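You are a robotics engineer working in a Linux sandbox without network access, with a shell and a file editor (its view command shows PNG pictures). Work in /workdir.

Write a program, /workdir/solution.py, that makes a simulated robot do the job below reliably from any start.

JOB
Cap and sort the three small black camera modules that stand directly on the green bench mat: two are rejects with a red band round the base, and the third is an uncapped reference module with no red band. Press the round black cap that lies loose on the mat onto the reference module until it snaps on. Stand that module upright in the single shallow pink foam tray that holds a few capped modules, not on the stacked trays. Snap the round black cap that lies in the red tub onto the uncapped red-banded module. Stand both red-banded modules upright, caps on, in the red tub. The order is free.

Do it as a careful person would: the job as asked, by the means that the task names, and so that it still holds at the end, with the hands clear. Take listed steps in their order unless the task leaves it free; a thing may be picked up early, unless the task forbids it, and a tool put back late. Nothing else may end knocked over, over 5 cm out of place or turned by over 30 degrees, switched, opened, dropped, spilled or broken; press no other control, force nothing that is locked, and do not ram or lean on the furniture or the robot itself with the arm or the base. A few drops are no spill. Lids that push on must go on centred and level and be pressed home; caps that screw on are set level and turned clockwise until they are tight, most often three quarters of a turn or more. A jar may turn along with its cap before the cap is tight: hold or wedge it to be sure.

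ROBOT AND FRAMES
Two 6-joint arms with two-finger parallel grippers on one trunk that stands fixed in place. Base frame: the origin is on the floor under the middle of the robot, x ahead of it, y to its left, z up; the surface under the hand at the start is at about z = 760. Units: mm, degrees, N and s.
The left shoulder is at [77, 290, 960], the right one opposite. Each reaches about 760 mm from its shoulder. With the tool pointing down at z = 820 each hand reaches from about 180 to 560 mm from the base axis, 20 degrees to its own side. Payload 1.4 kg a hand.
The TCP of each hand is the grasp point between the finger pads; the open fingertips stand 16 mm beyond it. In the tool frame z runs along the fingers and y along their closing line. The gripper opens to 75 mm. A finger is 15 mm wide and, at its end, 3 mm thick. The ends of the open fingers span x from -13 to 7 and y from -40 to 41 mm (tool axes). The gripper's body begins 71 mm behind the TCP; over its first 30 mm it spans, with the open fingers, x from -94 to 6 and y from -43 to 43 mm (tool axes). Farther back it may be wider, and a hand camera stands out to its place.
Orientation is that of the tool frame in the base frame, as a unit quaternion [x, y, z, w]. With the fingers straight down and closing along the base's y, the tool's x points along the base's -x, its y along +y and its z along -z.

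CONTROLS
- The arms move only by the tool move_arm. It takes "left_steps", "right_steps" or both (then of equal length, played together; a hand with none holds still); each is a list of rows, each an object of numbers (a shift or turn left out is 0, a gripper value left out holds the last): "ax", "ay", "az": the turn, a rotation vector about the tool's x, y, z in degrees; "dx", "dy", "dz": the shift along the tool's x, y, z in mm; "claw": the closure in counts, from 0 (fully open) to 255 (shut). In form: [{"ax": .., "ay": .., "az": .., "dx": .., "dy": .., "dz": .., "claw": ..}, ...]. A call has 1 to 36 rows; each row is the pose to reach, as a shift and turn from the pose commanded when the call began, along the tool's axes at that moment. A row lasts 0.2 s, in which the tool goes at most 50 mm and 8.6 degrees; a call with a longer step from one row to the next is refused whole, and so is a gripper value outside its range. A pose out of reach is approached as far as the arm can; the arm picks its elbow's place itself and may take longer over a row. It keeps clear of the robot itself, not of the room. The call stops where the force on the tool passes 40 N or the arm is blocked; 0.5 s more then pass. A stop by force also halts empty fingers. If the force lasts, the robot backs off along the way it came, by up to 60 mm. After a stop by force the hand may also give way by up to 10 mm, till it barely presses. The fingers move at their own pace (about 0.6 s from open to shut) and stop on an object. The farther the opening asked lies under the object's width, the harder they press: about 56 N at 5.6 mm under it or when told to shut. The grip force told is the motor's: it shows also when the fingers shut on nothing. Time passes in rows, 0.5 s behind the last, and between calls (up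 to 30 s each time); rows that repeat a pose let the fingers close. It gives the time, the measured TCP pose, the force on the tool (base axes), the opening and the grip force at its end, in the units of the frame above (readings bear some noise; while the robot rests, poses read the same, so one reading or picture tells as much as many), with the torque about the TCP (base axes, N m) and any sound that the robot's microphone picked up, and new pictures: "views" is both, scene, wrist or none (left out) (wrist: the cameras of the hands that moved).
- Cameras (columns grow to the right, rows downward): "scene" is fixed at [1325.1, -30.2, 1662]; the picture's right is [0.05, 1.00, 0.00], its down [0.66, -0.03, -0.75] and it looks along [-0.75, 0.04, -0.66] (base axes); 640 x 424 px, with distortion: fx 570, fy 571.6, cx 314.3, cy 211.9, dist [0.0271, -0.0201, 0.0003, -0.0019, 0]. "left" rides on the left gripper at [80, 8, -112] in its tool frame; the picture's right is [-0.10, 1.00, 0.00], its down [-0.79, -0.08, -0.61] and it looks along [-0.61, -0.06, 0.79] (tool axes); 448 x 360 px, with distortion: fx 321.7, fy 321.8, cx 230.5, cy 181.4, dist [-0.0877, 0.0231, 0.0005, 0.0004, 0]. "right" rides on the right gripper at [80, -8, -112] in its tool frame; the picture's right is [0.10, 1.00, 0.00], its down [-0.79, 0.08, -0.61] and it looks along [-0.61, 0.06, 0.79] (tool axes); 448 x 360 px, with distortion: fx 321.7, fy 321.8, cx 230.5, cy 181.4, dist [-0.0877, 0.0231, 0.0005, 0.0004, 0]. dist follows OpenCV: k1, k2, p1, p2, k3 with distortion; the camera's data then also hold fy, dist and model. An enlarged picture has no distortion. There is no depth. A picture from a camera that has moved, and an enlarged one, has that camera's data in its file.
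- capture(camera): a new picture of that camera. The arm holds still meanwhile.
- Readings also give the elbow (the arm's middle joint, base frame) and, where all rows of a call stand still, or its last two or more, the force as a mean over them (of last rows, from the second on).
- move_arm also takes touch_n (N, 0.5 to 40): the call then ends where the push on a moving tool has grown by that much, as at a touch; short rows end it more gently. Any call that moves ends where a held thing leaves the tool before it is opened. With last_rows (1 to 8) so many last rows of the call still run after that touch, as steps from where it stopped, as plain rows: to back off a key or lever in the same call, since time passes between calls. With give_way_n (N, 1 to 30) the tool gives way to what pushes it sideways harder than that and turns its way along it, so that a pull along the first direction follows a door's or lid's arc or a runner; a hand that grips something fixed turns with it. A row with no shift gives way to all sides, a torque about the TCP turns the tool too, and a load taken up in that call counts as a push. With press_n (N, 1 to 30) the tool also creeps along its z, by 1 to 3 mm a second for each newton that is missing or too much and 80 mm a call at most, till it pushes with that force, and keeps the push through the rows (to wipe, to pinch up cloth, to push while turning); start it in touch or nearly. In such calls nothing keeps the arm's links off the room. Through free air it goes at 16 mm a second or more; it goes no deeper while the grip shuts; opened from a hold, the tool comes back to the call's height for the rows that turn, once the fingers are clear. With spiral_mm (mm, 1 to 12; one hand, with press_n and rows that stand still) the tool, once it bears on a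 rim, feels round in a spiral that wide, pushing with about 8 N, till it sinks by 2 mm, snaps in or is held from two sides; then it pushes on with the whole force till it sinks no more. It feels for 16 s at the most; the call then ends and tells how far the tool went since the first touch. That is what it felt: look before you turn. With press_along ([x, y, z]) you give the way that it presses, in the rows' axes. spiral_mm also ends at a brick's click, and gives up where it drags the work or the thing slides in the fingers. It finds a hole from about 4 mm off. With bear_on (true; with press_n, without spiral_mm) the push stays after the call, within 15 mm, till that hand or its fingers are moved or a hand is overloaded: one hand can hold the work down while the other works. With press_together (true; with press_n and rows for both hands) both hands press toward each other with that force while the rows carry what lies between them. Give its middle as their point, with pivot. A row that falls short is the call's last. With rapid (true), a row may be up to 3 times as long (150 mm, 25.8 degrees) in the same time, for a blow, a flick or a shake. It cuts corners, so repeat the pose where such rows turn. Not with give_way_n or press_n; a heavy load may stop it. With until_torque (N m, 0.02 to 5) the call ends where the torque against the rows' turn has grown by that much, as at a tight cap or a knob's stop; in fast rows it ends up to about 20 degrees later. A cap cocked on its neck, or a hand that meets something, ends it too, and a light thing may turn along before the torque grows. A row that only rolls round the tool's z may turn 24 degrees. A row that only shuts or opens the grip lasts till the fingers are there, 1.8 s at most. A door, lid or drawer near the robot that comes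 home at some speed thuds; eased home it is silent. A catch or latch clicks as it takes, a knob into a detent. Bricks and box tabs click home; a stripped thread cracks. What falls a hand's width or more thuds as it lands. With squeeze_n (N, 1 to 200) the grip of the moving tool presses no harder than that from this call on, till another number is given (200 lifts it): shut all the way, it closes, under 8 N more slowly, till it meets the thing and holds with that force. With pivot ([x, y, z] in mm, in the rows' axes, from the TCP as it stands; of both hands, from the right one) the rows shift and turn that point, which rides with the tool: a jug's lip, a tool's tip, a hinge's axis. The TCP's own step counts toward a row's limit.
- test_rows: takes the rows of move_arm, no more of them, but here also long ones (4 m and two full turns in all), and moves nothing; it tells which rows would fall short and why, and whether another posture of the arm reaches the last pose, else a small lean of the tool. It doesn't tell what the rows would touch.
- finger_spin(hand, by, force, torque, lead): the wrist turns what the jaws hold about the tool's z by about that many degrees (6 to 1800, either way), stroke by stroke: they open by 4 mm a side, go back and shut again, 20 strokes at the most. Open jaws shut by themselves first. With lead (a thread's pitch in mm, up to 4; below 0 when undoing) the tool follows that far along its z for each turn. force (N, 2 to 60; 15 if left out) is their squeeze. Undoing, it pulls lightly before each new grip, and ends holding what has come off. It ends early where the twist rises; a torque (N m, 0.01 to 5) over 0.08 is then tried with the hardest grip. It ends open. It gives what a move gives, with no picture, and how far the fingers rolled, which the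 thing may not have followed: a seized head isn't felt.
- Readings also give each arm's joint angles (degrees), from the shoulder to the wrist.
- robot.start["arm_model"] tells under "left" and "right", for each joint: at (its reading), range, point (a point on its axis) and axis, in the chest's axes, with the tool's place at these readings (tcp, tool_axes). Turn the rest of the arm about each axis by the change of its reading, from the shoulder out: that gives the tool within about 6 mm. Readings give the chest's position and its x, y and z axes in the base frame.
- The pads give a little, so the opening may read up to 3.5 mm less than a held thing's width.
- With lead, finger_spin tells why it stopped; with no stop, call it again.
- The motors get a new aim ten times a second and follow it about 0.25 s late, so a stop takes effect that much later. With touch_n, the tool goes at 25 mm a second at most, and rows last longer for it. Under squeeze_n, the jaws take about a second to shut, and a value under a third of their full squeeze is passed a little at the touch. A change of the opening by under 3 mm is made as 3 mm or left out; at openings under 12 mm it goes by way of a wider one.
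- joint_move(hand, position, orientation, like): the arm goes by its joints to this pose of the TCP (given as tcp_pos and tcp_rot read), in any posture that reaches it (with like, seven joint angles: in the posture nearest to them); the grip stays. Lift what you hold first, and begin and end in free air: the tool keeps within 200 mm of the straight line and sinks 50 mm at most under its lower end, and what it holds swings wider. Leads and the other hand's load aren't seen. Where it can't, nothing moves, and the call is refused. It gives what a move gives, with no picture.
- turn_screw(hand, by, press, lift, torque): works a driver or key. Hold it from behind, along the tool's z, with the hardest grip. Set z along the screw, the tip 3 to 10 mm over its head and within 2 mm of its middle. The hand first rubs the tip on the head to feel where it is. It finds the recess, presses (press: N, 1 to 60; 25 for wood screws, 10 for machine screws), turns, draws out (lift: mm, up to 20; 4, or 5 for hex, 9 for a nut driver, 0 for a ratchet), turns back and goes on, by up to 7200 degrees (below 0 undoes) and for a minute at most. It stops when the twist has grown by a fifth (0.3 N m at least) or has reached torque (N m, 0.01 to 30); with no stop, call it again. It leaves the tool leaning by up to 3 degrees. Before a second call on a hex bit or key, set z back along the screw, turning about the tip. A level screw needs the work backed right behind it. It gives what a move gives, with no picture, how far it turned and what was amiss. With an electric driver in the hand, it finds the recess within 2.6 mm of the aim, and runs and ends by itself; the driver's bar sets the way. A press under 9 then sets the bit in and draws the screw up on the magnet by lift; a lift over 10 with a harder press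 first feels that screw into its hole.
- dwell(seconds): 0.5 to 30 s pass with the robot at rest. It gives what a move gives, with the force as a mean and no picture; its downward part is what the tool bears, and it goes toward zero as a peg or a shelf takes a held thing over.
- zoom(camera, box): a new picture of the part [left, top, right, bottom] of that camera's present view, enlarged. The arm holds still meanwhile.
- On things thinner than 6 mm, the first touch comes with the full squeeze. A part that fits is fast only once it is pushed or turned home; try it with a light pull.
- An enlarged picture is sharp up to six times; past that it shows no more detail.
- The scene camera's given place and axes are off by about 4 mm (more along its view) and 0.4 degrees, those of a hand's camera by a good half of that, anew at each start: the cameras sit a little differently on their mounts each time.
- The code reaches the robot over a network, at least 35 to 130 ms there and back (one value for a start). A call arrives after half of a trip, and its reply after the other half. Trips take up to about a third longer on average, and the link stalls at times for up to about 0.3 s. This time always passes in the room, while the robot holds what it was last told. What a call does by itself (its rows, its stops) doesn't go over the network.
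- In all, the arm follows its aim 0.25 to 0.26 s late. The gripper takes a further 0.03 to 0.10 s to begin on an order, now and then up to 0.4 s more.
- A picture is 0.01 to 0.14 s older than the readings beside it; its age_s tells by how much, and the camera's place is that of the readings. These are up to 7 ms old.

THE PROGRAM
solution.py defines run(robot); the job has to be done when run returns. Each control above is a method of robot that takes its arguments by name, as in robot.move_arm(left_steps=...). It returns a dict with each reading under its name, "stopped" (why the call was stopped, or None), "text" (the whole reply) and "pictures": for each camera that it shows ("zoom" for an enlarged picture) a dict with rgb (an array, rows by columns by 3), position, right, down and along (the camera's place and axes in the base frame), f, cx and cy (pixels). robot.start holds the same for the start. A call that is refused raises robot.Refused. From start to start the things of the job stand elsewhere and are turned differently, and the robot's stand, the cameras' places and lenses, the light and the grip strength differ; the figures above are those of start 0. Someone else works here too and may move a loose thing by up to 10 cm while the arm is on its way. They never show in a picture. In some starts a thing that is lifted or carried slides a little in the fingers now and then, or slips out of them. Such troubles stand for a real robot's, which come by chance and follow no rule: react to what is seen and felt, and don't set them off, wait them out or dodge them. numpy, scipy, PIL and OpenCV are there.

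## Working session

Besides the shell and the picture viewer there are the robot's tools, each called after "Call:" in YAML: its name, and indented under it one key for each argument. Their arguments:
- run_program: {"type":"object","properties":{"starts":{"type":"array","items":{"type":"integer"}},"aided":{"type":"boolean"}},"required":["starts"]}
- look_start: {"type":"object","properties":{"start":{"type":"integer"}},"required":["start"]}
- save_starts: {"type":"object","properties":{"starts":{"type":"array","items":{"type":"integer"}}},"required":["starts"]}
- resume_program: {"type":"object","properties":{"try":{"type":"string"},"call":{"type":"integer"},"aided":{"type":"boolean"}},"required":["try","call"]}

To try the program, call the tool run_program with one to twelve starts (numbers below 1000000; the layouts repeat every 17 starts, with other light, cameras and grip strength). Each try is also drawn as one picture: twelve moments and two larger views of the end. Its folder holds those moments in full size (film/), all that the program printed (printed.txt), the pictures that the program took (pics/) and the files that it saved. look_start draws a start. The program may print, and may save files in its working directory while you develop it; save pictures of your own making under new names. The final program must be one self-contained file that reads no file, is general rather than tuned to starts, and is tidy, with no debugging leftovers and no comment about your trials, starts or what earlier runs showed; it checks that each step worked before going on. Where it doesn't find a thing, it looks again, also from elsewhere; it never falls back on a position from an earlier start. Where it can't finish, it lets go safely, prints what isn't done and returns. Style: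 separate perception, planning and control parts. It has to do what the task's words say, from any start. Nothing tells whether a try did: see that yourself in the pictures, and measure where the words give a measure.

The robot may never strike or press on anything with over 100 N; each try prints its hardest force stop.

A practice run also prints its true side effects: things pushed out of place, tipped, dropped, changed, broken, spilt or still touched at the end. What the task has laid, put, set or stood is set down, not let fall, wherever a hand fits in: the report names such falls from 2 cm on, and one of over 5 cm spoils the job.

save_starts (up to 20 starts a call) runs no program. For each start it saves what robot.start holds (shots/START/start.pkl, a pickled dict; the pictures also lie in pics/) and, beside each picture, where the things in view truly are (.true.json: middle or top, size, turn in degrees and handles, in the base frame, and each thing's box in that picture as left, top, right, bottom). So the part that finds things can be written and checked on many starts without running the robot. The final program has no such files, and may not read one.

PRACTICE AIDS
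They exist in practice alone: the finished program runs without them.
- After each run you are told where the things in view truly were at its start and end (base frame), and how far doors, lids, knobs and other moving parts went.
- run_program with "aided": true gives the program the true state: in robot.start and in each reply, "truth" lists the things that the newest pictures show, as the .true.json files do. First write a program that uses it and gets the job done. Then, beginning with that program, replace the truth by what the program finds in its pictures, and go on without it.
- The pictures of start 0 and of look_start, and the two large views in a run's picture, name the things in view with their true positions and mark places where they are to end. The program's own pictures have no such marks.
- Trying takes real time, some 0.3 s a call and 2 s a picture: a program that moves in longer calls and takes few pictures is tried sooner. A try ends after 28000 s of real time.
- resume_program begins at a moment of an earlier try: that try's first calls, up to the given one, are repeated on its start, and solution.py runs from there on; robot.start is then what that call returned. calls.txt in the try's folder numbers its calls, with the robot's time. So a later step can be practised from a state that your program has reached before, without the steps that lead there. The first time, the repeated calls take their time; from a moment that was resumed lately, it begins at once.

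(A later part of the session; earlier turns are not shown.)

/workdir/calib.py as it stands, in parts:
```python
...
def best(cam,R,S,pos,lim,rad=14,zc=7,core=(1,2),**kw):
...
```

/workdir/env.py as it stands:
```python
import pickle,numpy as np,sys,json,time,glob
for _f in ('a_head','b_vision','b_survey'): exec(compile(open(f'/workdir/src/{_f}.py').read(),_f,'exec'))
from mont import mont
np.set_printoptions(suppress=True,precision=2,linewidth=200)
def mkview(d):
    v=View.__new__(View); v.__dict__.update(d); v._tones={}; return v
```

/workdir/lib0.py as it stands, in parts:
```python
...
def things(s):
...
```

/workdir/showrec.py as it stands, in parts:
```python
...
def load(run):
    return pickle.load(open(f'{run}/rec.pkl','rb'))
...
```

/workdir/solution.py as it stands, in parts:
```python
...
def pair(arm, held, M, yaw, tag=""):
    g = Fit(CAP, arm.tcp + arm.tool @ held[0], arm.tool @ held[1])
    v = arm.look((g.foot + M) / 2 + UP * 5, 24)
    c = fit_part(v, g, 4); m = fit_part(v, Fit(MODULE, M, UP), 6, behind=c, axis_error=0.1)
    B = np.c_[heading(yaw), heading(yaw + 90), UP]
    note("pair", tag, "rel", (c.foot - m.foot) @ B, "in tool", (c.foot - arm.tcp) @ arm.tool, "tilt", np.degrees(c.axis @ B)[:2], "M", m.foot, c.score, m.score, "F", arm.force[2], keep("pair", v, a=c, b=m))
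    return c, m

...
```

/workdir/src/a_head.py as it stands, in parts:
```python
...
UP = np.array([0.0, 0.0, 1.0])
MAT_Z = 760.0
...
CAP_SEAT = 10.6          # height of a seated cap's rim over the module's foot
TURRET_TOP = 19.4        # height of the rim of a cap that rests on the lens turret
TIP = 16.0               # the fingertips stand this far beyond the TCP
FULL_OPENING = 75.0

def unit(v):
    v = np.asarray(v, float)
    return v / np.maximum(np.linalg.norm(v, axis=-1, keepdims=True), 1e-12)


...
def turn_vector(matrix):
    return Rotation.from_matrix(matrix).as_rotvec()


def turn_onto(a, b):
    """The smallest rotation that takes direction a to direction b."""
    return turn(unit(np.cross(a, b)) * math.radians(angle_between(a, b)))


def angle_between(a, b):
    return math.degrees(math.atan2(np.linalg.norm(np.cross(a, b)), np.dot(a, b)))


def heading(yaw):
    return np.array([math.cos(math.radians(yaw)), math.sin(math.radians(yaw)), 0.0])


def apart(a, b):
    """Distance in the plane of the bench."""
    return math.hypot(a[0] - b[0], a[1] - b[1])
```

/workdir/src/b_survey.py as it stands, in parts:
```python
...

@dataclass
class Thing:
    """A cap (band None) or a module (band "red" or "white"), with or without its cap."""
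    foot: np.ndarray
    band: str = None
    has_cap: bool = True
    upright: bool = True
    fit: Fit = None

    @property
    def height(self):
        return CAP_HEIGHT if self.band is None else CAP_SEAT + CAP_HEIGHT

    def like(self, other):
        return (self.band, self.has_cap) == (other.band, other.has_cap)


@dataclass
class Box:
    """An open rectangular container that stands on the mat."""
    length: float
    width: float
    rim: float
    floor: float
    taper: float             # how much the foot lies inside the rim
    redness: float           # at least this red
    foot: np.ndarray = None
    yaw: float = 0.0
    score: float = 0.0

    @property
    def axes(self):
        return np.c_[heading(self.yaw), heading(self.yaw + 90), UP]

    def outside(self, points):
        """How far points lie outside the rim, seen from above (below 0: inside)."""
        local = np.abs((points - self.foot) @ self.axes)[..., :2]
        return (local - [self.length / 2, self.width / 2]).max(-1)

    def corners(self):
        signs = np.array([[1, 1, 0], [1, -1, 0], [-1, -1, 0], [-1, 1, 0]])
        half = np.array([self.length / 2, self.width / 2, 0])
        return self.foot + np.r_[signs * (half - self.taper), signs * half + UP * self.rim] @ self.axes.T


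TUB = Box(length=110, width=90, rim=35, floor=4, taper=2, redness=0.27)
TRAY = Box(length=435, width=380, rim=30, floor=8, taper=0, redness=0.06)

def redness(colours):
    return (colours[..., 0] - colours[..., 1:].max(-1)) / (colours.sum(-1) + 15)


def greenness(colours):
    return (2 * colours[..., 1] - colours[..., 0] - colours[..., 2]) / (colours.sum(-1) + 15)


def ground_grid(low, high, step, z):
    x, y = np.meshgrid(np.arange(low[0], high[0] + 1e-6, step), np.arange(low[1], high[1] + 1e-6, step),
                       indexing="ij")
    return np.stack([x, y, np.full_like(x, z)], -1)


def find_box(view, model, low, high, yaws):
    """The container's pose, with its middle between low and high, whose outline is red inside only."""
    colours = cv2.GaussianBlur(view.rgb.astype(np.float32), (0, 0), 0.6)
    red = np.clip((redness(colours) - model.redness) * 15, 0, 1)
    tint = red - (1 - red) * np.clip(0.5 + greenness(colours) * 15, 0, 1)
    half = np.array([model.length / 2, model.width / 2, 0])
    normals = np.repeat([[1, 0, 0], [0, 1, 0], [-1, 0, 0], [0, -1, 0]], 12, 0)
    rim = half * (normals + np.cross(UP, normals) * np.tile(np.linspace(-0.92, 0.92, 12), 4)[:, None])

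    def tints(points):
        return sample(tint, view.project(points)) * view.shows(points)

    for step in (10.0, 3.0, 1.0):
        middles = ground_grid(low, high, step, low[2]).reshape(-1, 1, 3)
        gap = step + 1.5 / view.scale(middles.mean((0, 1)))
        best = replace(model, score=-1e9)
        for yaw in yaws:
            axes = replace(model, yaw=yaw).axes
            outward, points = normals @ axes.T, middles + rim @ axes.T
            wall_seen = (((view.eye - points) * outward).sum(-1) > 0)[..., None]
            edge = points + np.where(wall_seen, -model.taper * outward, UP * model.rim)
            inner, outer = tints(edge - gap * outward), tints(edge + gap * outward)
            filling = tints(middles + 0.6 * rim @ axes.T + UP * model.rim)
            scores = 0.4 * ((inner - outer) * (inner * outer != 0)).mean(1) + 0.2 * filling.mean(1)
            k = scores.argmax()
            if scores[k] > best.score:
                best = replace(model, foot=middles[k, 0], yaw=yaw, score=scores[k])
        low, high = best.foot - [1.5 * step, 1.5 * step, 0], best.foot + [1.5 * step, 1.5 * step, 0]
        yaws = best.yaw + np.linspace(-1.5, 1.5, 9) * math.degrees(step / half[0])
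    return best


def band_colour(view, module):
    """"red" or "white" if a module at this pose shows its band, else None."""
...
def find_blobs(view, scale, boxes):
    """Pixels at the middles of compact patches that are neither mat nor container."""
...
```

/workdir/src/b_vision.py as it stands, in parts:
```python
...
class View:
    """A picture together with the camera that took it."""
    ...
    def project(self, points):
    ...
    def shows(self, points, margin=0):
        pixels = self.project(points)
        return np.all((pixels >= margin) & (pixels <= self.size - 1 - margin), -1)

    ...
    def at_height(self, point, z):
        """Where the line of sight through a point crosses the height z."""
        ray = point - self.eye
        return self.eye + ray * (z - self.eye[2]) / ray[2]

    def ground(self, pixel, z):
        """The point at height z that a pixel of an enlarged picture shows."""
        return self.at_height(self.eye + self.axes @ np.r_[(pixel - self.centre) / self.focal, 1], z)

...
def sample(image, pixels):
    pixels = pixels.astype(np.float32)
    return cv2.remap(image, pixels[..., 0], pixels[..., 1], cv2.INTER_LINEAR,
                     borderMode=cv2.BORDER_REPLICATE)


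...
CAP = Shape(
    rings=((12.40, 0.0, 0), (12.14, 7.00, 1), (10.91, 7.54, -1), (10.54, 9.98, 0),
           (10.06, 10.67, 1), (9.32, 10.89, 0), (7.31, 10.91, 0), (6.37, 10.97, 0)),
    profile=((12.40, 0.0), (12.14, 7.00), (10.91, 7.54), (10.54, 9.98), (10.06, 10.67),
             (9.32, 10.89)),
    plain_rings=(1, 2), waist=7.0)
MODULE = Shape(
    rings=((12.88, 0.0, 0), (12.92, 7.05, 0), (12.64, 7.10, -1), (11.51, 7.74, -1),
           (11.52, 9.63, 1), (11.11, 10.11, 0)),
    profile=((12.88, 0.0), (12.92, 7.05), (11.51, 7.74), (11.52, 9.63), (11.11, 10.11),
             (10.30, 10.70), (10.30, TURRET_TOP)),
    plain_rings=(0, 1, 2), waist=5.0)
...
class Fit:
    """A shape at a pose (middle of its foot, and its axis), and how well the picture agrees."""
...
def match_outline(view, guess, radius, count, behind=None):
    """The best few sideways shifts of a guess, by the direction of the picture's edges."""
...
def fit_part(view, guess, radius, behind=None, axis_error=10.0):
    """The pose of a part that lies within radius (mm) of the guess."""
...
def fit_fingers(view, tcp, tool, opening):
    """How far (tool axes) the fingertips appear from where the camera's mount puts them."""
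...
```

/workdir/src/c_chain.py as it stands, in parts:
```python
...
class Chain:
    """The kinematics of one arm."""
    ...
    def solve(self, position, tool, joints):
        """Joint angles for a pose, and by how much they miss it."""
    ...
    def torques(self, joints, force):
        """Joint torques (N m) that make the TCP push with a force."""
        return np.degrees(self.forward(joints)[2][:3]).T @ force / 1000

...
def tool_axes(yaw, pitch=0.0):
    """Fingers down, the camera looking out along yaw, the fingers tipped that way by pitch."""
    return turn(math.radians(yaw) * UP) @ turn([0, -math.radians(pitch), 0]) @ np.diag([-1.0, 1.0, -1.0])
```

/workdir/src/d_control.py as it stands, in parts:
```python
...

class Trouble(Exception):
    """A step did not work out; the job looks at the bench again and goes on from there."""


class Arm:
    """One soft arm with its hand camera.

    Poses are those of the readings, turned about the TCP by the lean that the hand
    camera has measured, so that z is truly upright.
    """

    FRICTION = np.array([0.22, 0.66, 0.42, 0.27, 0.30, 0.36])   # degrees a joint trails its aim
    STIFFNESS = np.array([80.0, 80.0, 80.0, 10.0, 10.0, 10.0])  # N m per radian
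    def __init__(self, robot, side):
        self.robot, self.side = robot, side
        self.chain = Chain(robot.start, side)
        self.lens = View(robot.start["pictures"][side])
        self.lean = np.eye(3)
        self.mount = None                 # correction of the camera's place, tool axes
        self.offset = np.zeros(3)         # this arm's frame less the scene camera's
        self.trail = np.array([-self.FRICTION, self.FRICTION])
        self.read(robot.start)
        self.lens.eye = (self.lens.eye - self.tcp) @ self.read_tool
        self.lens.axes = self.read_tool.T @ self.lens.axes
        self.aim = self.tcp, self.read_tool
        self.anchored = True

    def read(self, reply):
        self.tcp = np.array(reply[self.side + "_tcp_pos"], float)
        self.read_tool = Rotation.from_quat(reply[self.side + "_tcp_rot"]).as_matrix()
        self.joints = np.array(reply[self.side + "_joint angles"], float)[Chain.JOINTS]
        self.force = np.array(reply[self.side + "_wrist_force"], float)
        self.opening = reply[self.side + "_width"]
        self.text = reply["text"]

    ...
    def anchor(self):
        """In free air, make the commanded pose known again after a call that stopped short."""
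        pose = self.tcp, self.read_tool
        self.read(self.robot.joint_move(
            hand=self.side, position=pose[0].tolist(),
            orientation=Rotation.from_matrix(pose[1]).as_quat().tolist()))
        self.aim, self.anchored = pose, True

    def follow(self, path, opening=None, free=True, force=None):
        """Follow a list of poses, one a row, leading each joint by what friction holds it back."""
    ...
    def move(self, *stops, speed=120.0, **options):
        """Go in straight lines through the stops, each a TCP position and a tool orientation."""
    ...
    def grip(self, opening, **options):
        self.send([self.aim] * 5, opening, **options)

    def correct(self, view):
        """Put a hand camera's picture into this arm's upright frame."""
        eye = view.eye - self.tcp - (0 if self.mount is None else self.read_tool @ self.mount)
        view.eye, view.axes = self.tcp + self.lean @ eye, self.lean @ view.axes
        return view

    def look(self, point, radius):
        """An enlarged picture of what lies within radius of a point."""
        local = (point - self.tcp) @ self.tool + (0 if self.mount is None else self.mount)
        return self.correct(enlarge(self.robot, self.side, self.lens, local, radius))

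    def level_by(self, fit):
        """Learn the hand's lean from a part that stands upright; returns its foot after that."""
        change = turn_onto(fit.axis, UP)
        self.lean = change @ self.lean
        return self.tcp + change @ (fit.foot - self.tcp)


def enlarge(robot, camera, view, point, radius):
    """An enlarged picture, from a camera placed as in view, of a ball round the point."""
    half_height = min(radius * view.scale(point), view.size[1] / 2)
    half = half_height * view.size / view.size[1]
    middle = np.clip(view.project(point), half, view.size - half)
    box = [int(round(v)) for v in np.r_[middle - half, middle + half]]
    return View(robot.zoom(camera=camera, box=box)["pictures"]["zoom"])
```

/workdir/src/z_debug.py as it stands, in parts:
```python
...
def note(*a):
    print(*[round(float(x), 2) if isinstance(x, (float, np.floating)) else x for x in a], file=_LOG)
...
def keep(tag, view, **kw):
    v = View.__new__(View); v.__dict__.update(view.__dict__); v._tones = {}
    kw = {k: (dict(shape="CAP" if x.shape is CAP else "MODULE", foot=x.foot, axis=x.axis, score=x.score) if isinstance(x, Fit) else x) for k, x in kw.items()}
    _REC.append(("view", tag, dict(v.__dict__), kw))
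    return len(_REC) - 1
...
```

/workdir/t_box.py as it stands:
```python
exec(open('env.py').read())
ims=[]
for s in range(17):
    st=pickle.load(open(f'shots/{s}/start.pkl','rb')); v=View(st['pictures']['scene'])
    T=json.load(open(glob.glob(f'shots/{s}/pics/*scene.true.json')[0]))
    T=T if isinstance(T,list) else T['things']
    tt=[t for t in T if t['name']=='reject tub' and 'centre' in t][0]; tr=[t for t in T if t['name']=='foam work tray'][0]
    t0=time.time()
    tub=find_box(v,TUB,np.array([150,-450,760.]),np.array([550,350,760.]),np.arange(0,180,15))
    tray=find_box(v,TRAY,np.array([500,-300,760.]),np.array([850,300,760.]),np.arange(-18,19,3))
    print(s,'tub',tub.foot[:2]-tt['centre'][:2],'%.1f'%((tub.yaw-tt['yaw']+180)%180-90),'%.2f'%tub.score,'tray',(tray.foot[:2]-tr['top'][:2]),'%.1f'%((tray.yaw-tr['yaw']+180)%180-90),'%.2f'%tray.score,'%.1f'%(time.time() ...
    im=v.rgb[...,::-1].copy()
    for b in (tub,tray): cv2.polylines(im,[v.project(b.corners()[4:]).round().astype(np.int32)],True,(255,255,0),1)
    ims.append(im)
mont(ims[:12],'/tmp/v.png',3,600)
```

View /tmp/v.png

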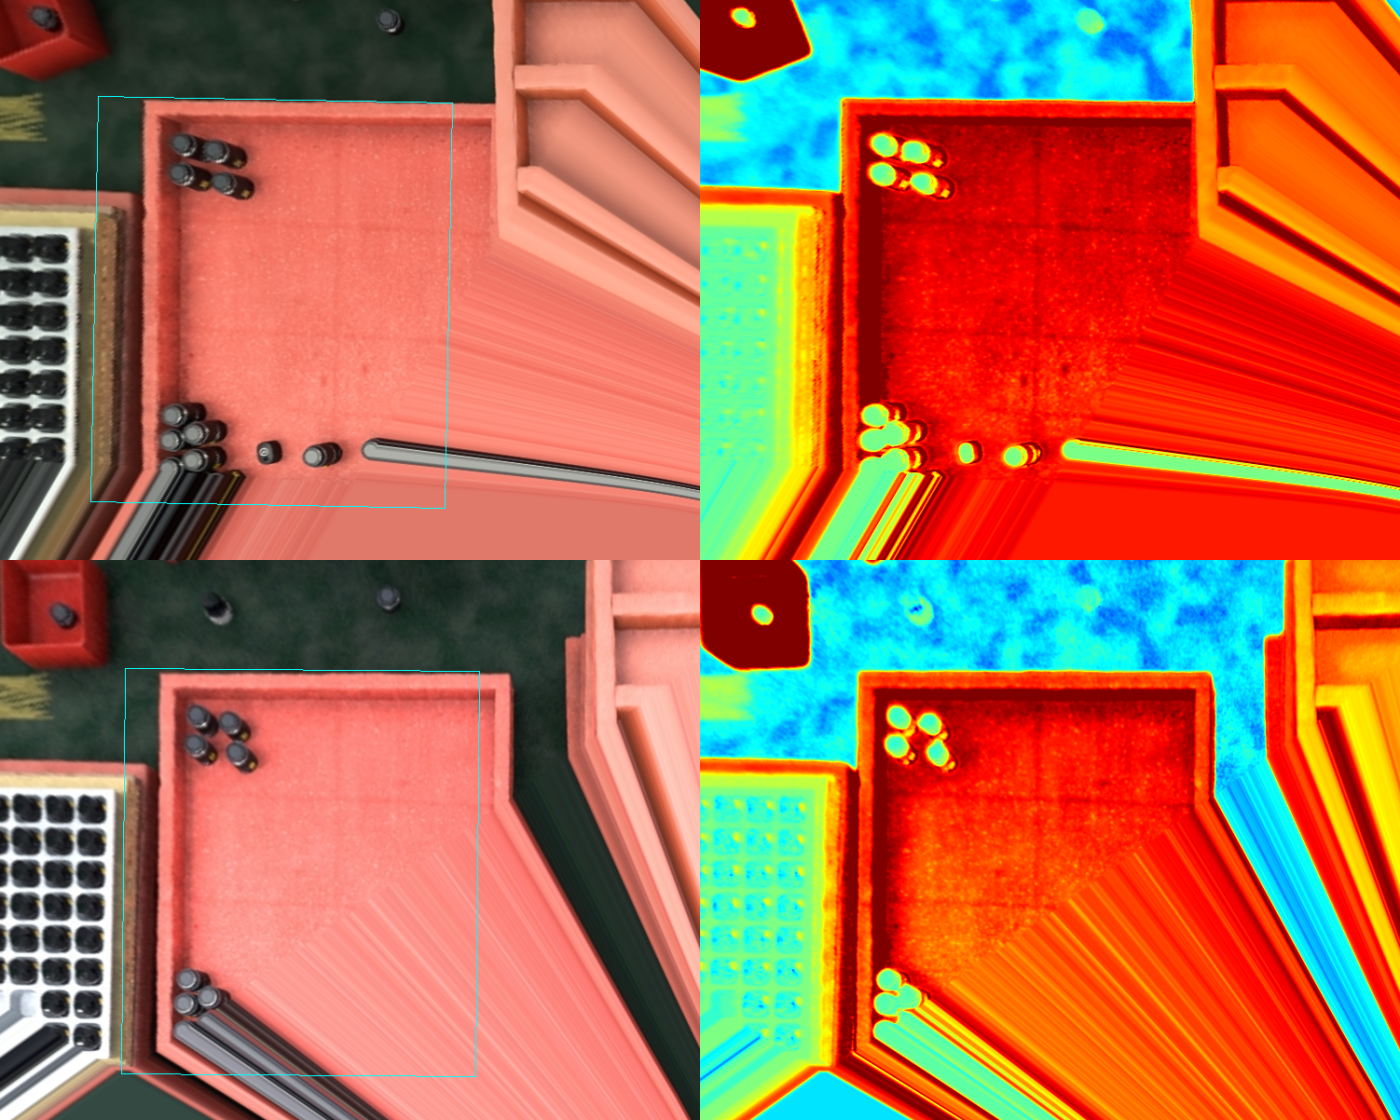

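```bash
cd /workdir && python - <<'EOF'
s=open('/workdir/src/b_survey.py').read()
s=s.replace("""    tint = red - (1 - red) * np.clip(0.5 + greenness(colours) * 15, 0, 1)
""","""    green = np.clip(-redness(colours) * 30, 0, 1) * np.clip(greenness(colours) * 30, 0, 1)
""")
s=s.replace("""    def tints(points):
        return sample(tint, view.project(points)) * view.shows(points)
""","""    def tints(points):
        return np.moveaxis(sample(np.dstack([red, green]), view.project(points)), -1, 0) * view.shows(points)
""")
s=s.replace("""            inner, outer = tints(edge - gap * outward), tints(edge + gap * outward)
            filling = tints(middles + 0.6 * rim @ axes.T + UP * model.rim)
            scores = 0.4 * ((inner - outer) * (inner * outer != 0)).mean(1) + 0.2 * filling.mean(1)
""","""            red_inside, green_inside = tints(edge - gap * outward)
            green_outside = tints(edge + gap * outward)[1]
            filling = tints(middles + 0.6 * rim @ axes.T + UP * model.rim)[0]
            scores = (0.8 * red_inside * green_outside - green_inside + 0.2 * filling).mean(1)
""")
s=s.replace("gap = step + 1.5 / view","gap = step + 2 / view")
open('/workdir/src/b_survey.py','w').write(s)
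EOF
python t_box.py
```

```text
0 tub [ 1.5 -7.5] -1.2 0.56 tray [24.5 -7.5] -0.6 0.55 1.8
1 tub [-8.5  1.5] -0.4 0.65 tray [-46.5   3.5] 0.3 0.59 2.0
2 tub [-8.5 -0.5] 0.1 0.81 tray [21.5 -3.5] -0.6 0.53 1.7
3 tub [ 6.5 -6.5] 2.3 0.87 tray [33.5 -7.5] 0.3 0.74 1.8
4 tub [ 0.5 -1.5] -0.2 0.77 tray [27.5 -8.5] -0.0 0.37 1.8
5 tub [-13.5  -1.5] 0.9 0.54 tray [ 6.5 -4.5] 0.7 0.53 1.8
6 tub [9.5 7.5] 0.6 0.84 tray [33.5 11.5] 0.4 0.44 1.8
7 tub [-7.5 -8.5] -1.5 0.55 tray [ 24.5 -10.5] -0.7 0.42 1.7
8 tub [10.5 -3.5] -0.2 0.65 tray [37.5 -0.5] -0.3 0.52 1.8
9 tub [-0.5  8.5] -0.4 0.67 tray [28.5 15.5] 0.0 0.56 1.7
10 tub [1.5 0.5] -0.7 0.82 tray [28.5 -8.5] 0.1 0.53 1.8
11 tub [-9.5  0.5] -1.2 0.65 tray [19.5  2.5] -0.6 0.52 1.8
12 tub [-0.5  0.5] -0.7 0.70 tray [29.5 -2.5] -1.2 0.49 1.7
13 tub [-0.5  9.5] 3.4 0.56 tray [19.5 14.5] 0.3 0.54 1.7
14 tub [10.5  2.5] 0.3 0.72 tray [36.5  2.5] -0.3 0.43 1.8
15 tub [0.5 0.5] 0.1 0.89 tray [-29.5   0.5] -0.3 0.63 1.8
16 tub [10.5 15.5] -0.8 0.78 tray [36.5  7.5] -0.4 0.42 1.9
```

```bash
cd /workdir && python - <<'EOF'
s=open('/workdir/src/b_survey.py').read()
s=s.rstrip('\n')+'''


def enlarge(robot, camera, view, point, radius):
    """An enlarged picture, from a camera placed as in view, of a ball round the point."""
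    half_height = np.clip(radius * view.scale(point), view.size[1] / 12, view.size[1] / 2)
    half = half_height * view.size / view.size[1]
    return enlarge_box(robot, camera, np.clip(view.project(point), half, view.size - half), half)


def enlarge_box(robot, camera, middle, half):
    box = [int(round(v)) for v in np.r_[middle - half, middle + half]]
    return View(robot.zoom(camera=camera, box=box)["pictures"]["zoom"])


def identify(view, point):
    """The thing that an enlarged scene picture shows at a point of the mat."""
    cap, module = (fit_part(view, Fit(shape, point, UP), 13, axis_error=0.1) for shape in (CAP, MODULE))
    band = band_colour(view, module)
    note("   ident", point, cap.score, module.score, band, band_colour(view, Fit(MODULE, cap.foot - CAP_SEAT * UP, UP)), keep("ident", view, a=cap, b=module))  #DBG
    if band and module.score > 0.18 and cap.score < 0.8 * module.score:
        return Thing(view.at_height(module.foot, MAT_Z), band, has_cap=False)
    if cap.score > 0.24:
        under = Fit(MODULE, cap.foot - CAP_SEAT * UP, UP)
        band = band_colour(view, under)
        return Thing(view.at_height((under if band else cap).foot, MAT_Z), band)
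    return Thing(point, upright=False)


def locate(view, thing, foot, axis, radius, least_score):
    """The fit of a known thing within radius of where it is expected, or None."""
    seat = CAP_SEAT if thing.band and thing.has_cap else 0.0
    guess = Fit(CAP if thing.has_cap else MODULE, foot + seat * axis, axis)
    for shifted in match_outline(view, guess, radius, 3) if radius > 10 else [guess]:
        fit = fit_part(view, shifted, min(radius, 8))
        base = Fit(MODULE, fit.foot - seat * fit.axis, fit.axis, fit.score)
        band = band_colour(view, base if thing.band else Fit(MODULE, fit.foot - CAP_SEAT * fit.axis, fit.axis))
        note("   locate", thing.band, thing.has_cap, base.foot, "off", base.foot - foot, "tilt", np.degrees(fit.axis - axis)[:2], fit.score, band, keep("locate", view, a=fit))  #DBG
        if fit.score >= least_score and band == thing.band:
            return base
    return None


def is_bare(view, spot, surface, radius=15.0):
    """Whether the picture shows only the mat (surface None) or a container's floor round a spot."""
    points = spot + ground_grid([-radius, -radius], [radius, radius], 2.0, 0.0)
    inside = (np.linalg.norm(points - spot, axis=-1) <= radius) & view.shows(points)
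    colours = view.colours(points)[inside]
    bare = greenness(colours) > 0.015 if surface is None else redness(colours) > 0.6 * surface.redness
    note("   bare", spot, inside.sum(), bare.mean(), keep("bare", view, spot=spot))  #DBG
    return inside.sum() > radius ** 2 / 2 and bare.mean() > 0.85


class Bench:
    """The tub, the tray and the things on the mat, as the scene camera sees them."""

    LOW = np.array([140.0, -420.0, MAT_Z])       # the part of the bench that the arms serve
    HIGH = np.array([540.0, 330.0, MAT_Z])

    def __init__(self, robot):
        self.view = View(robot.capture(camera="scene")["pictures"]["scene"])
        keep("scene", self.view)  #DBG
        self.tub = find_box(self.view, TUB, self.LOW, self.HIGH, np.arange(0, 180, 15))
        self.tray = find_box(self.view, TRAY, self.LOW + [350, 120, 0], self.HIGH + [320, 0, 0],
                             np.arange(-18, 19, 3))
        self.things = []
        for point in self.blobs(robot):
            if all(apart(point, thing.foot) > 16 for thing in self.things):
                thing = identify(enlarge(robot, "scene", self.view, point, 60), point)
                if all(apart(thing.foot, other.foot) > 12 for other in self.things):
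                    self.things.append(thing)
        note("survey", self.tub.foot, self.tub.yaw, self.tub.score, self.tray.foot, self.tray.yaw, self.tray.score, [(t.foot[:2].round().tolist(), t.band, t.has_cap, t.upright) for t in self.things])  #DBG

    def blobs(self, robot):
        """Points of the mat where something may stand, from enlarged pictures that tile it."""
        view, area = self.view, ground_grid(self.LOW, self.HIGH, 20, MAT_Z).reshape(-1, 3)
        area = area[view.shows(area) & (self.tray.outside(area) > 0)]
        pixels, scale = view.project(area), view.scale(area.mean(0))
        half = view.size / 2 * min(scale / 1.4, 1.0)
        low = np.clip(pixels.min(0) + half - 20 * scale, half, view.size - half)
        high = np.clip(pixels.max(0) - half + 20 * scale, low, view.size - half)
        counts = np.ceil((high - low) / (2 * half - 50 * scale)).astype(int) + 1
        for middle in itertools.product(*map(np.linspace, low, high, counts)):
            if np.all(np.abs(pixels - middle) < half, 1).sum() < 8:
                continue
            tile = enlarge_box(robot, "scene", np.array(middle), half)
            keep("tile", tile)  #DBG
            for pixel in find_blobs(tile, tile.scale(tile.ground(tile.size / 2, MAT_Z)), (self.tub, self.tray)):
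                point = tile.ground(pixel, MAT_Z + 7) - 7 * UP
                if np.all((point >= self.LOW - 1) & (point <= self.HIGH + 1)) and self.mat_share(point, 30) > 0.4:
                    yield point

    def mat_share(self, point, radius):
        """How much of a circle round a point shows the green mat."""
        ring = point + radius * np.array([[heading(a) for a in range(0, 360, 10)]])
        return np.mean((greenness(self.view.colours(ring)) > 0.02) & self.view.shows(ring))

    def find(self, band, has_cap):
        return [t for t in self.things if t.upright and (t.band, t.has_cap) == (band, has_cap)]


'''
s=s.replace("""    upright: bool = True
    fit: Fit = None
""","""    upright: bool = True
""").replace("""
    def like(self, other):
        return (self.band, self.has_cap) == (other.band, other.has_cap)
""","")
open('/workdir/src/b_survey.py','w').write(s)

s=open('/workdir/src/d_control.py').read()
s=s[:s.index("def enlarge(")]
s=s.replace("""        self.offset = np.zeros(3)         # this arm's frame less the scene camera's
""","""        self.offset = np.zeros(3)         # this arm's frame less the scene camera's
        self.load = None                  # the Thing in the fingers
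        self.hold = None                  # its foot and axis, in the tool's axes
""")
s=s.replace('''    def look(self, point, radius):''','''    def capture(self):
        return self.correct(View(self.robot.capture(camera=self.side)["pictures"][self.side]))

    def look(self, point, radius):''')
s=s.replace('''    def level_by(self, fit):''','''    def load_pose(self):
        """Where the foot of the held thing is, and how it points."""
        return self.tcp + self.tool @ self.hold[0], self.tool @ self.hold[1]

    def note_hold(self, fit):
        self.hold = (fit.foot - self.tcp) @ self.tool, fit.axis @ self.tool

    def pose_for(self, foot, tool):
        """The pose near an orientation that stands the held thing upright at a point."""
        tool = turn_onto(tool @ self.hold[1], UP) @ tool
        return foot - tool @ self.hold[0], tool

    def give(self):
        """How far (mm) the soft joints let the hand rise for each newton that pushes it up."""
        return 1000 * np.sum(self.chain.torques(self.joints, UP) ** 2 / self.STIFFNESS)

    def level_by(self, fit):''')
open('/workdir/src/d_control.py','w').write(s)
EOF
cat > src/c_plan.py <<'EOF'
HANDY_REACH = 480.0      # from the shoulder, with the fingers nearly straight down
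TRAY_PITCH = 30.0        # the fingers lean this far to reach into the tray ...
TRAY_REACH = 585.0       # ... and then get this far
GRASP_OPENING = 42.0
RELEASE_OPENING = 35.0

# corners of a finger near its tip: x, y outward from the pad, z
FINGER_HULL = np.array([(x, y, z) for back, thick, z in ((-6, 3, 16), (-19, 5, 0), (-30, 7, -10), (-42, 9, -22))
                        for x in (6, back / 2, back) for y in (0, thick)], float)


def reach(chain, point):
    return apart(point, chain.shoulder)


def awkwardness(chain, *points):
    """How far the worst of some points lies from where the arm works best."""
    return max(abs(reach(chain, point) - 320) for point in points)


def least_pitch(chain, *points):
    """How far the fingers must lean out so that the elbow stays bent at all the points."""
    return float(np.clip((max(reach(chain, point) for point in points) - 435) / 4, 0, 25))


def grasp_point(thing, foot, tool):
    """Where the TCP must be to take a thing by its cap or, failing that, by its base."""
    if thing.band and thing.has_cap:
        return foot + (CAP_SEAT + 3.5) * UP - 11 * tool[:, 2]
    return foot + (3.5 + 5.4 * abs(tool[2, 0])) * UP - 13.2 * tool[:, 2]


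def room(points, things, boxes):
    """The least sideways distance from some points to the things and walls at their height."""
    gaps = [np.full(len(points), 1e3)]
    for thing in things:
        gap = np.linalg.norm((points - thing.foot)[:, :2], axis=1) - (13 if thing.upright else 20)
        gaps.append(np.maximum(gap, 2 * (points[:, 2] - thing.foot[2] - thing.height)))
    for box in boxes:
        gap = np.abs(box.outside(points) + box.wall / 2) - box.wall / 2
        gaps.append(np.maximum(gap, 2 * (points[:, 2] - box.foot[2] - box.rim)))
    return np.min(gaps)


def finger_points(tcp, tool, opening):
    finger = FINGER_HULL + [0, opening / 2, 0]
    return tcp + np.r_[finger, finger * [1, -1, 1]] @ tool.T


def can_pose(chain, position, tool):
    joints = chain.home.copy()
    joints[0] += chain.bearing(position) - chain.bearing(chain.tcp)
    joints, miss = chain.solve(position, tool, joints)
    return miss < 0.5 and np.all((joints > chain.limits[0] + 4) & (joints < chain.limits[1] - 4))


def choose_tool(chain, thing, pitch, opening, things, boxes):
    """The orientation, as near to straight out as may be, that leaves the fingers room at a thing."""
    others = [other for other in things if apart(other.foot, thing.foot) > 8]
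    options = []
    for twist in np.arange(-90, 91, 5):
        tool = tool_axes(chain.bearing(thing.foot) + twist, pitch)
        tcp = grasp_point(thing, thing.foot, tool)
        gap = room(finger_points(tcp, tool, opening), others, boxes)
        options.append((min(gap, 13) - abs(twist) / 20, twist, tcp, tool))
    for _, _, tcp, tool in sorted(options, key=lambda option: option[:2], reverse=True):
        if can_pose(chain, tcp, tool) and can_pose(chain, tcp + 55 * UP, tool):
            return tool
    raise Trouble("no posture reaches a thing")


def free_spots(bench, near, cost, moving=None):
    """Places on the bare mat, the best first; cost rates a place for the arms."""
    others = [thing for thing in bench.things if thing is not moving]
    rated = []
    for spot in ground_grid(bench.LOW + [80, 0, 0], bench.HIGH, 12, MAT_Z).reshape(-1, 3):
        gap = min([apart(spot, thing.foot) - 13 for thing in others]
                  + [bench.tub.outside(spot), bench.tray.outside(spot) - 10])
        if gap > 26:
            rated.append((cost(spot) + 4 * max(55 - gap, 0) + 0.1 * apart(spot, near), spot))
    chosen = []
    for _, spot in sorted(rated, key=lambda pair: pair[0]):
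        if all(apart(spot, other) > 35 for other in chosen) and bench.mat_share(spot, 30) > 0.7:
            chosen.append(spot)
        if len(chosen) == 3:
            break
    return chosen


def tray_spots(chain, tray):
    """Places on the tray's floor in an arm's reach, those deepest in its open middle first."""
    local = ground_grid([-150, -95], [40, 95], 5, tray.floor).reshape(-1, 3)
    spots = tray.foot + local @ tray.axes.T
    rated = [(abs(x) + 0.25 * abs(y), spot) for (x, y, _), spot in zip(local, spots)
             if reach(chain, spot) <= TRAY_REACH]
    chosen = []
    for cost, spot in sorted(rated, key=lambda pair: pair[0]):
        if len(chosen) < 3 and all(apart(spot, other) > 35 for _, other in chosen):
            chosen.append((cost, spot))
    return chosen


def tub_tool(chain, tub, pitch):
    """The orientation with the fingers' slanted backs along the tub."""
    bearing = chain.bearing(tub.foot)
    return tool_axes(bearing + (tub.yaw - bearing + 90) % 180 - 90, pitch)


def carry_height(start, goal, boxes):
    """How high over the mat the lowest part of hand or load must travel."""
    way = np.linspace(start, goal, 20)
    return 48.0 if any(box.outside(way).min() < 45 for box in boxes) else 36.0


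EOF
python - <<'EOF'
s=open('/workdir/src/b_survey.py').read()
s=s.replace("    floor: float\n","    floor: float\n    wall: float\n").replace("floor=4, taper","floor=4, wall=5, taper").replace("floor=8, taper","floor=8, wall=18, taper")
open('/workdir/src/b_survey.py','w').write(s)
s=open('/workdir/src/d_control.py').read()
t=s[s.index("class Trouble"):s.index("class Arm")]
open('/workdir/src/d_control.py','w').write(s.replace(t,""))
h=open('/workdir/src/a_head.py').read()
open('/workdir/src/a_head.py','w').write(h.replace("def unit(v):",t+"def unit(v):"))
EOF
cat > src/e_skills.py <<'EOF'
def ahead(tool):
    """The level direction in which the hand's camera looks."""
    return unit(np.cross(tool[:, 1], UP))


def park(arm):
    """Lift the empty hand and take it aside, out of the scene camera's way."""
    home = arm.chain.shoulder * [1, 1.1, 0] + [170, 0, MAT_Z + 170]
    if apart(arm.tcp, home) < 10:
        return
    stops = [(arm.tcp + UP * max(MAT_Z + 85 - arm.tcp[2], 0), arm.tool)]
    if reach(arm.chain, arm.tcp) > 400:
        inward = arm.chain.shoulder + 340 * heading(arm.chain.bearing(arm.tcp) - 15 * np.sign(home[1]))
        stops.append((np.r_[inward[:2], MAT_Z + 110], tool_axes(arm.chain.bearing(inward))))
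    arm.move(*stops, (home, tool_axes(0)), speed=200)


def travel(arm, position, tool, boxes, **options):
    """Go to a pose over the bench, high enough to clear what stands on the way."""
    hanging = max(TIP, 0 if arm.load is None else arm.tcp[2] - arm.load_pose()[0][2])
    level = MAT_Z + arm.offset[2] + hanging + carry_height(arm.tcp - arm.offset, position - arm.offset, boxes)
    if arm.tcp[2] < level - 4:
        arm.move((np.r_[arm.tcp[:2], level], arm.tool), speed=80)
    stops = [(np.r_[position[:2], max(level, position[2])], tool)]
    if position[2] < level - 1:
        stops.append((position, tool))
    arm.move(*stops, **options)


def sight(arm, thing, foot, radius, least_score, axis=UP):
    """Find a thing with the hand's camera."""
    view = arm.look(foot + axis * thing.height / 2, radius + 18)
    fit = locate(view, thing, foot, axis, radius, least_score)
    if fit is None:
        raise Trouble("a thing is not where it was seen")
    return fit


def check_hold(arm):
    """Make sure the load is still in the fingers, and see how it sits there."""
    if not 20 < arm.opening < 28.5:
        raise Trouble("the fingers have lost their load")
    foot, axis = arm.load_pose()
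    arm.note_hold(sight(arm, arm.load, foot, 8, 0.35, axis))
    note("   hold", *arm.hold, arm.opening)  #DBG


def calibrate(arm):
    """Learn the camera's true place on the hand from where it sees the fingertips."""
    view = arm.look(arm.tcp + 8 * arm.tool[:, 2], 30)
    shift, score = fit_fingers(view, arm.tcp, arm.tool, arm.opening)
    note("   fingers", shift, score, keep("fingers", view))  #DBG
    if score > 0.65:
        arm.mount = shift


def close_in(arm, thing, tool, boxes, radius=35):
    """Come down in front of a thing, finding it anew on the way; returns its foot."""
    def stand_off(foot, height):
        if arm.load is None:
            return foot + UP * (TIP + height) - 5 * ahead(tool), tool
        return arm.pose_for(foot + UP * height - 14 * ahead(tool), tool)

    foot = thing.foot + arm.offset
    travel(arm, *stand_off(foot, 48 if arm.mount is not None else 62), boxes,
           opening=None if arm.load else FULL_OPENING)
    foot = arm.level_by(sight(arm, thing, foot, radius, 0.28))
    if arm.load is None:
        arm.move(stand_off(foot, 42), opening=GRASP_OPENING, speed=60)
        if arm.mount is None:
            arm.grip(GRASP_OPENING)
            calibrate(arm)
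    else:
        arm.move(stand_off(foot, 33), speed=60)
    foot = arm.level_by(sight(arm, thing, foot, 9, 0.36))
    note("   offset", foot - thing.foot, "lean", np.degrees(turn_vector(arm.lean)))  #DBG
    arm.offset = foot - thing.foot
    return foot


def take(arm, thing, foot, tool):
    """Lower the open fingers round a thing, grip it and lift it."""
    drift = np.zeros(3)
    for attempt in range(5):
        goal = grasp_point(thing, foot, tool) - drift
        arm.move((goal + 12 * UP, tool), (goal, tool), speed=40, free=False)
        fit = sight(arm, thing, foot, 7, 0.36)
        foot = fit.foot
        miss = arm.tcp - grasp_point(thing, foot, tool)
        note("   grasp miss", miss @ tool)  #DBG
        if np.all(np.abs(miss @ tool) < np.array([1.8, 3.5, 1.1]) * (1 + 0.2 * attempt)):
            break
        drift += 0.7 * (arm.tcp - goal - drift)
    else:
        raise Trouble("the fingers do not get round a thing")
    arm.note_hold(fit)
    arm.load = thing
    arm.grip(0)
    arm.hold[0][1] = 0.0
    arm.move((arm.tcp + 30 * UP, arm.tool), speed=60)
    check_hold(arm)


def lower_until_borne(arm, position, tool):
    """Go down to a pose, and on in small steps until the hand stays behind its aim."""
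    margin = np.clip(2.0 * arm.give(), 4.5, 10)
    for depth in margin + np.arange(0, 30, 3):
        arm.move((position - depth * UP, tool), speed=25, free=False)
        if arm.tcp[2] - (position[2] - depth) > 0.85 * margin:
            return
    raise Trouble("the load finds no ground")


def release(arm, opening=RELEASE_OPENING):
    """Take the push off, open the fingers and draw them straight up."""
    arm.follow([(arm.tcp + 0.3 * UP, arm.tool)], free=False)
    arm.grip(opening)
    arm.load = None
    arm.move((arm.tcp + 30 * UP, arm.tool), speed=50)


def set_down(arm, spots, tool, surface, boxes):
    """Stand the held thing on the first of the spots (in the arm's frame) that is bare."""
    for spot in spots:
        travel(arm, *arm.pose_for(spot + 40 * UP, tool), boxes)
        if is_bare(arm.look(spot, 45), spot, surface):
            break
    else:
        raise Trouble("there is no free place")
    check_hold(arm)
    arm.move(arm.pose_for(spot + 12 * UP, tool), speed=50)
    check_hold(arm)
    lower_until_borne(arm, *arm.pose_for(spot, tool))
    thing, (foot, axis) = arm.load, arm.load_pose()
    note("   down at", foot - spot, np.degrees(axis[:2]))  #DBG
    release(arm)
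    if angle_between(sight(arm, thing, foot, 8, 0.3).axis, UP) > 8:
        raise Trouble("a thing does not stand upright")
    return foot


def measure_pair(arm, foot):
    """See the held cap and the module under it in one picture; returns the module's foot."""
    rim, axis = arm.load_pose()
    view = arm.look((rim + foot) / 2 + 5 * UP, 24)
    cap = fit_part(view, Fit(CAP, rim, axis), 5)
    module = fit_part(view, Fit(MODULE, foot, UP), 4, behind=cap, axis_error=0.1)
    note("   pair", (cap.foot - module.foot) @ np.c_[ahead(arm.tool), np.cross(UP, ahead(arm.tool)), UP], "moved", module.foot - foot, "tilt", np.degrees(cap.axis[:2]), cap.score, module.score, keep("pair", view, a=cap, b=module))  #DBG
    if cap.score < 0.4:
        raise Trouble("the cap has turned in the fingers")
    arm.note_hold(cap)
    if module.score > 0.36 and abs(module.foot[2] - foot[2]) < 2.0:
        return view.at_height(module.foot, (module.foot[2] + foot[2]) / 2)
    return None


def slip_cap_over(arm, module, foot, tool):
    """Get the held cap over the lens turret, which it clears by well under a millimetre.

    The joints stick and slip by more than that, so the hand comes in the same way again
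    and again, aims off by its mean error, and touches down lightly only when it is on target.
    """
    def mean(errors):
        return np.sum(errors[-6:], 0) * [1, 1, 0] / (len(errors[-6:]) + 0.5)

    arrivals, slides, patience = [], [], 0
    run_up = 15 * UP - 8 * ahead(tool) + 10 * np.cross(UP, ahead(tool))
    for _ in range(70):
        target, axes = arm.pose_for(foot + TURRET_TOP * UP, tool)
        aim = target + 4 * UP - mean(slides) - mean(arrivals)
        arm.move((np.r_[arm.tcp[:2], aim[2] + 5], axes), (aim + run_up, axes), (aim, axes), speed=40, free=False)
        wanted, hover = aim + mean(arrivals), arm.tcp
        arrivals.append(hover - aim)
        if len(arrivals) == 1:
            seen = measure_pair(arm, foot)
            foot = foot if seen is None else seen
            continue
        patience += 1
        if apart(hover, wanted) > 0.5 + 0.15 * patience:
            continue
        patience = 0
        below = np.r_[hover[:2], target[2] - np.clip(2.0 * arm.give(), 4, 8)]
        arm.move((below, arm.tool), speed=30, free=False)
        slides.append(arm.tcp - hover)
        note("   touch", (arm.tcp - target) @ np.c_[ahead(tool), np.cross(UP, ahead(tool)), UP], "n", len(arrivals), len(slides))  #DBG
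        if arm.tcp[2] < target[2] - 1:
            arm.move((np.r_[arm.tcp[:2], min(below[2], arm.tcp[2]) - 3], arm.tool), speed=30, free=False)
            if arm.tcp[2] < target[2] - 3.2:
                return foot
        seen = measure_pair(arm, foot)
        if seen is None:
            arm.move((arm.tcp + 14 * UP, axes), arm.pose_for(foot + 33 * UP - 14 * ahead(tool), tool), speed=40)
            seen = sight(arm, module, foot, 8, 0.36).foot
        foot = seen
    raise Trouble("the cap does not find its seat")


def press_home(arm, foot, tool):
    """Push the cap straight down, harder step by step, until it snaps."""
    position, axes = arm.pose_for(np.r_[arm.load_pose()[0][:2], foot[2] + CAP_SEAT - 1], tool)
    for force in np.r_[1, np.arange(4, 35, 3)]:
        arm.follow([(position, axes)] * 2, free=False, force=-force * UP)
        note("   press", force, arm.load_pose()[0] - foot, arm.force)  #DBG
        if "snap" in arm.text or "click" in arm.text:
            break
        if force > 3 and arm.load_pose()[0][2] > foot[2] + CAP_SEAT + 4:
            break
    arm.follow([(position + UP, axes)] * 2, free=False)


def put_cap_on(arm, module, tool, boxes):
    """Snap the held cap onto a module; the hand ends holding the capped module in the air."""
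    foot = close_in(arm, module, tool, boxes)
    check_hold(arm)
    for _ in range(3):
        foot = slip_cap_over(arm, module, foot, tool)
        press_home(arm, foot, tool)
        arm.move((arm.tcp + 30 * UP, arm.tool), speed=50)
        rim, axis = arm.load_pose()
        capped = replace(module, has_cap=True)
        fit = locate(arm.look(rim, 28), capped, rim - CAP_SEAT * axis, axis, 8, 0.35)
        if fit is not None:
            arm.load = capped
            arm.note_hold(fit)
            return
        foot = close_in(arm, module, tool, boxes)
        check_hold(arm)
    raise Trouble("the cap does not snap on")


def see_tub(arm, tub, tool, boxes):
    """The tub in the arm's frame, as the hand's camera sees it from above."""
    foot = tub.foot + arm.offset
    hanging = TIP if arm.load is None else arm.tcp[2] - arm.load_pose()[0][2]
    travel(arm, foot + UP * (hanging + (48 if arm.load else 62)), tool, boxes,
           opening=None if arm.load else FULL_OPENING)
    view = arm.capture()
    seen = find_box(view, TUB, foot - [40, 40, 0], foot + [40, 40, 0], tub.yaw + np.arange(-30, 31, 10))
    note("   tub", seen.foot - foot, seen.yaw - tub.yaw, seen.score, keep("tub", view, box=seen.corners()))  #DBG
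    if seen.score < 0.35:
        raise Trouble("the tub is not where it was seen")
    return seen


EOF
cat > src/f_job.py <<'EOF'
# --------------------------------------------------------------------------------------
# The job
# --------------------------------------------------------------------------------------

class Job:
    """Looks at the bench, does the next thing that is left to do, and looks again."""

    def __init__(self, robot):
        self.robot = robot
        self.arms = [Arm(robot, "left"), Arm(robot, "right")]
        self.bench = None
        self.reference_placed = False
        self.rejects_placed = 0

    @property
    def boxes(self):
        return self.bench.tub, self.bench.tray

    def handiest(self, *points):
        return min(self.arms, key=lambda arm: awkwardness(arm.chain, *points))

    def tool_at(self, arm, thing, pitch, opening=GRASP_OPENING):
        return choose_tool(arm.chain, thing, pitch, opening, self.bench.things, self.boxes)

    def pick(self, arm, thing, pitch):
        tool = self.tool_at(arm, thing, pitch)
        take(arm, thing, close_in(arm, thing, tool, self.boxes), tool)

    def put_on_mat(self, arm, pitch, cost, moving=None):
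        spots = free_spots(self.bench, arm.tcp - arm.offset, cost, moving)
        if not spots:
            raise Trouble("there is no free place on the mat")
        tool = self.tool_at(arm, replace(arm.load, foot=spots[0]), pitch, RELEASE_OPENING)
        set_down(arm, [spot + arm.offset for spot in spots], tool, None, self.boxes)

    def pass_over(self, thing, taker):
        """Have the other arm stand a thing where both arms reach it."""
        giver = self.arms[taker is self.arms[0]]
        pitch = least_pitch(giver.chain, thing.foot)
        self.pick(giver, thing, pitch)
        self.put_on_mat(giver, pitch, moving=thing, cost=lambda spot: (
            3 * max(reach(giver.chain, spot) - 440, 0) + max(reach(taker.chain, spot) - 380, 0)))

    def take_cap_from_tub(self, arm, pitch):
        tub = self.bench.tub
        cap = Thing(tub.foot + tub.floor * UP)
        tool = tub_tool(arm.chain, tub, pitch)
        take(arm, cap, close_in(arm, cap, tool, self.boxes), tool)

    def cap(self, module, cap):
        """Cap a module with a cap from the mat or (cap None) from the tub; returns the arm and its pitch."""
        source = self.bench.tub.foot if cap is None else cap.foot
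        arm = self.handiest(source, module.foot)
        if reach(arm.chain, source) > HANDY_REACH:
            arm = self.handiest(source)
        if reach(arm.chain, module.foot) > HANDY_REACH:
            self.pass_over(module, arm)
            return None, 0.0
        pitch = least_pitch(arm.chain, source, module.foot)
        if cap is None:
            self.take_cap_from_tub(arm, pitch)
        else:
            self.pick(arm, cap, pitch)
            self.bench.things.remove(cap)
        put_cap_on(arm, module, self.tool_at(arm, module, pitch, RELEASE_OPENING), self.boxes)
        return arm, pitch

    def tray_arm(self):
        def depth_cost(arm):
            spots = tray_spots(arm.chain, self.bench.tray)
            return spots[0][0] if spots else math.inf
        return min(self.arms, key=depth_cost)

    def stage_for_tray(self, arm, pitch, module):
        """Stand the held module where the arm that serves the tray can take it with leaning fingers."""
        taker = self.tray_arm()
        self.put_on_mat(arm, pitch, moving=module, cost=lambda spot: (
            3 * max(reach(arm.chain, spot) - 440, 0) + 2 * max(385 - reach(taker.chain, spot), 0)
            + 2 * max(reach(taker.chain, spot) - 500, 0)))

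    def reference_step(self):
        bare, capped, caps = (self.bench.find(*kind) for kind in (("white", False), ("white", True), (None, True)))
        if capped:
            arm, module = self.tray_arm(), capped[0]
            if not 350 < reach(arm.chain, module.foot) < 560:
                arm = self.handiest(module.foot)
                pitch = least_pitch(arm.chain, module.foot)
                self.pick(arm, module, pitch)
                self.stage_for_tray(arm, pitch, module)
                return
            spots = [spot for _, spot in tray_spots(arm.chain, self.bench.tray)]
            if not spots:
                raise Trouble("the tray is out of reach")
            self.pick(arm, module, TRAY_PITCH)
            set_down(arm, [spot + arm.offset for spot in spots],
                     tool_axes(arm.chain.bearing(spots[0]), TRAY_PITCH), TRAY, self.boxes)
            self.reference_placed = True
        elif bare and caps:
            arm, pitch = self.cap(bare[0], caps[0])
            if arm is not None:
                self.stage_for_tray(arm, pitch, bare[0])
        else:
            raise Trouble("the reference module or its cap is not to be seen")

    def stand_in_tub(self, arm, pitch):
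        tub = see_tub(arm, self.bench.tub, tub_tool(arm.chain, self.bench.tub, pitch), self.boxes)
        tool = tub_tool(arm.chain, tub, pitch)
        spots = [tub.foot + tub.floor * UP + along * ahead(tool) for along in (-18, 18)]
        set_down(arm, spots[::-1] if self.rejects_placed else spots, tool, TUB, self.boxes)
        self.rejects_placed += 1

    def reject_step(self):
        bare, capped, caps = (self.bench.find(*kind) for kind in (("red", False), ("red", True), (None, True)))
        tub_arm = self.handiest(self.bench.tub.foot)
        if bare:
            arm, pitch = self.cap(bare[0], caps[0] if caps else None)
            if arm is tub_arm:
                self.stand_in_tub(arm, pitch)
            elif arm is not None:
                self.put_on_mat(arm, pitch, moving=bare[0], cost=lambda spot: max(
                    awkwardness(arm.chain, spot), awkwardness(tub_arm.chain, spot)))
        elif capped:
            if reach(tub_arm.chain, capped[0].foot) > HANDY_REACH:
                self.pass_over(capped[0], tub_arm)
                return
            pitch = least_pitch(tub_arm.chain, capped[0].foot, self.bench.tub.foot)
            self.pick(tub_arm, capped[0], pitch)
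            self.stand_in_tub(tub_arm, pitch)
        else:
            raise Trouble("a reject is not to be seen")

    def clear_hands(self):
        for arm in self.arms:
            if arm.load is not None and not 20 < arm.opening < 28.5:
                arm.load = None
            if not arm.anchored:
                arm.move((arm.tcp + 25 * UP, arm.tool), speed=50)
                arm.anchor()
            if arm.load is not None:
                self.put_on_mat(arm, 0.0, cost=lambda spot: awkwardness(arm.chain, spot))
            park(arm)

    def run(self):
        setbacks = 0
        while setbacks < 4:
            try:
                self.clear_hands()
                self.bench = Bench(self.robot)
                if not self.reference_placed:
                    self.reference_step()
                elif self.rejects_placed < 2:
                    self.reject_step()
                else:
                    print("Done.")
                    return
            except (Trouble, self.robot.Refused) as trouble:
                setbacks += 1
                print(f"Setback: {trouble}")
                note("SETBACK", trouble)  #DBG
        print("Not done.")


def run(robot):
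    Job(robot).run()
EOF
sed -i 's/^@dataclass$/@dataclass(eq=False)/' src/b_survey.py
cat > build.sh <<'EOF'
#!/bin/sh
cd /workdir/src; cat a_head.py b_vision.py b_survey.py c_chain.py c_plan.py d_control.py e_skills.py f_job.py "$@" z_debug.py > ../solution.py
EOF
./build.sh; python - <<'EOF'
import pickle,numpy as np,os
os.chdir('/tmp'); exec(open('/workdir/solution.py').read())
st=pickle.load(open('/workdir/shots/0/start.pkl','rb'))
for s in('left','right'):
    c=Chain(st,s); print(c.limits,c.home,c.shoulder,c.bearing(c.tcp),c.axes[0])
    for p in ([300,0,780],[230,330*np.sign(c.shoulder[1]),930],[600,150,790]):
        p=np.array(p,float); print([int(can_pose(c,p,tool_axes(c.bearing(p)+t,30 if p[0]>500 else 0))) for t in range(-90,91,15)])
EOF
```

```text
[[-148.  -88.    2.  -88.    2. -118.]
 [ 173.  118.  175.   88.  178.  118.]] [30.16 14.06 95.23 70.63 89.69 29.88] [ 60.06 299.89 919.1 ] -34.548673067165886 [ 0.  0. -1.]
[1, 1, 1, 1, 1, 1, 1, 1, 1, 1, 1, 1, 1]
[1, 1, 1, 1, 1, 1, 1, 1, 1, 1, 1, 1, 1]
[0, 0, 1, 1, 1, 1, 1, 1, 1, 1, 1, 0, 0]
[[-148.  -88.    2.  -88.    2. -118.]
 [ 173.  118.  175.   88.  178.  118.]] [21.47 21.34 85.48 72.75 89.68 21.58] [  59.94 -300.11  919.1 ] 24.436815161726336 [0. 0. 1.]
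[1, 1, 1, 1, 1, 1, 1, 1, 1, 1, 1, 1, 1]
[1, 1, 1, 1, 1, 1, 1, 1, 1, 1, 1, 1, 1]
[0, 0, 0, 0, 0, 0, 0, 0, 0, 0, 0, 0, 0]
```

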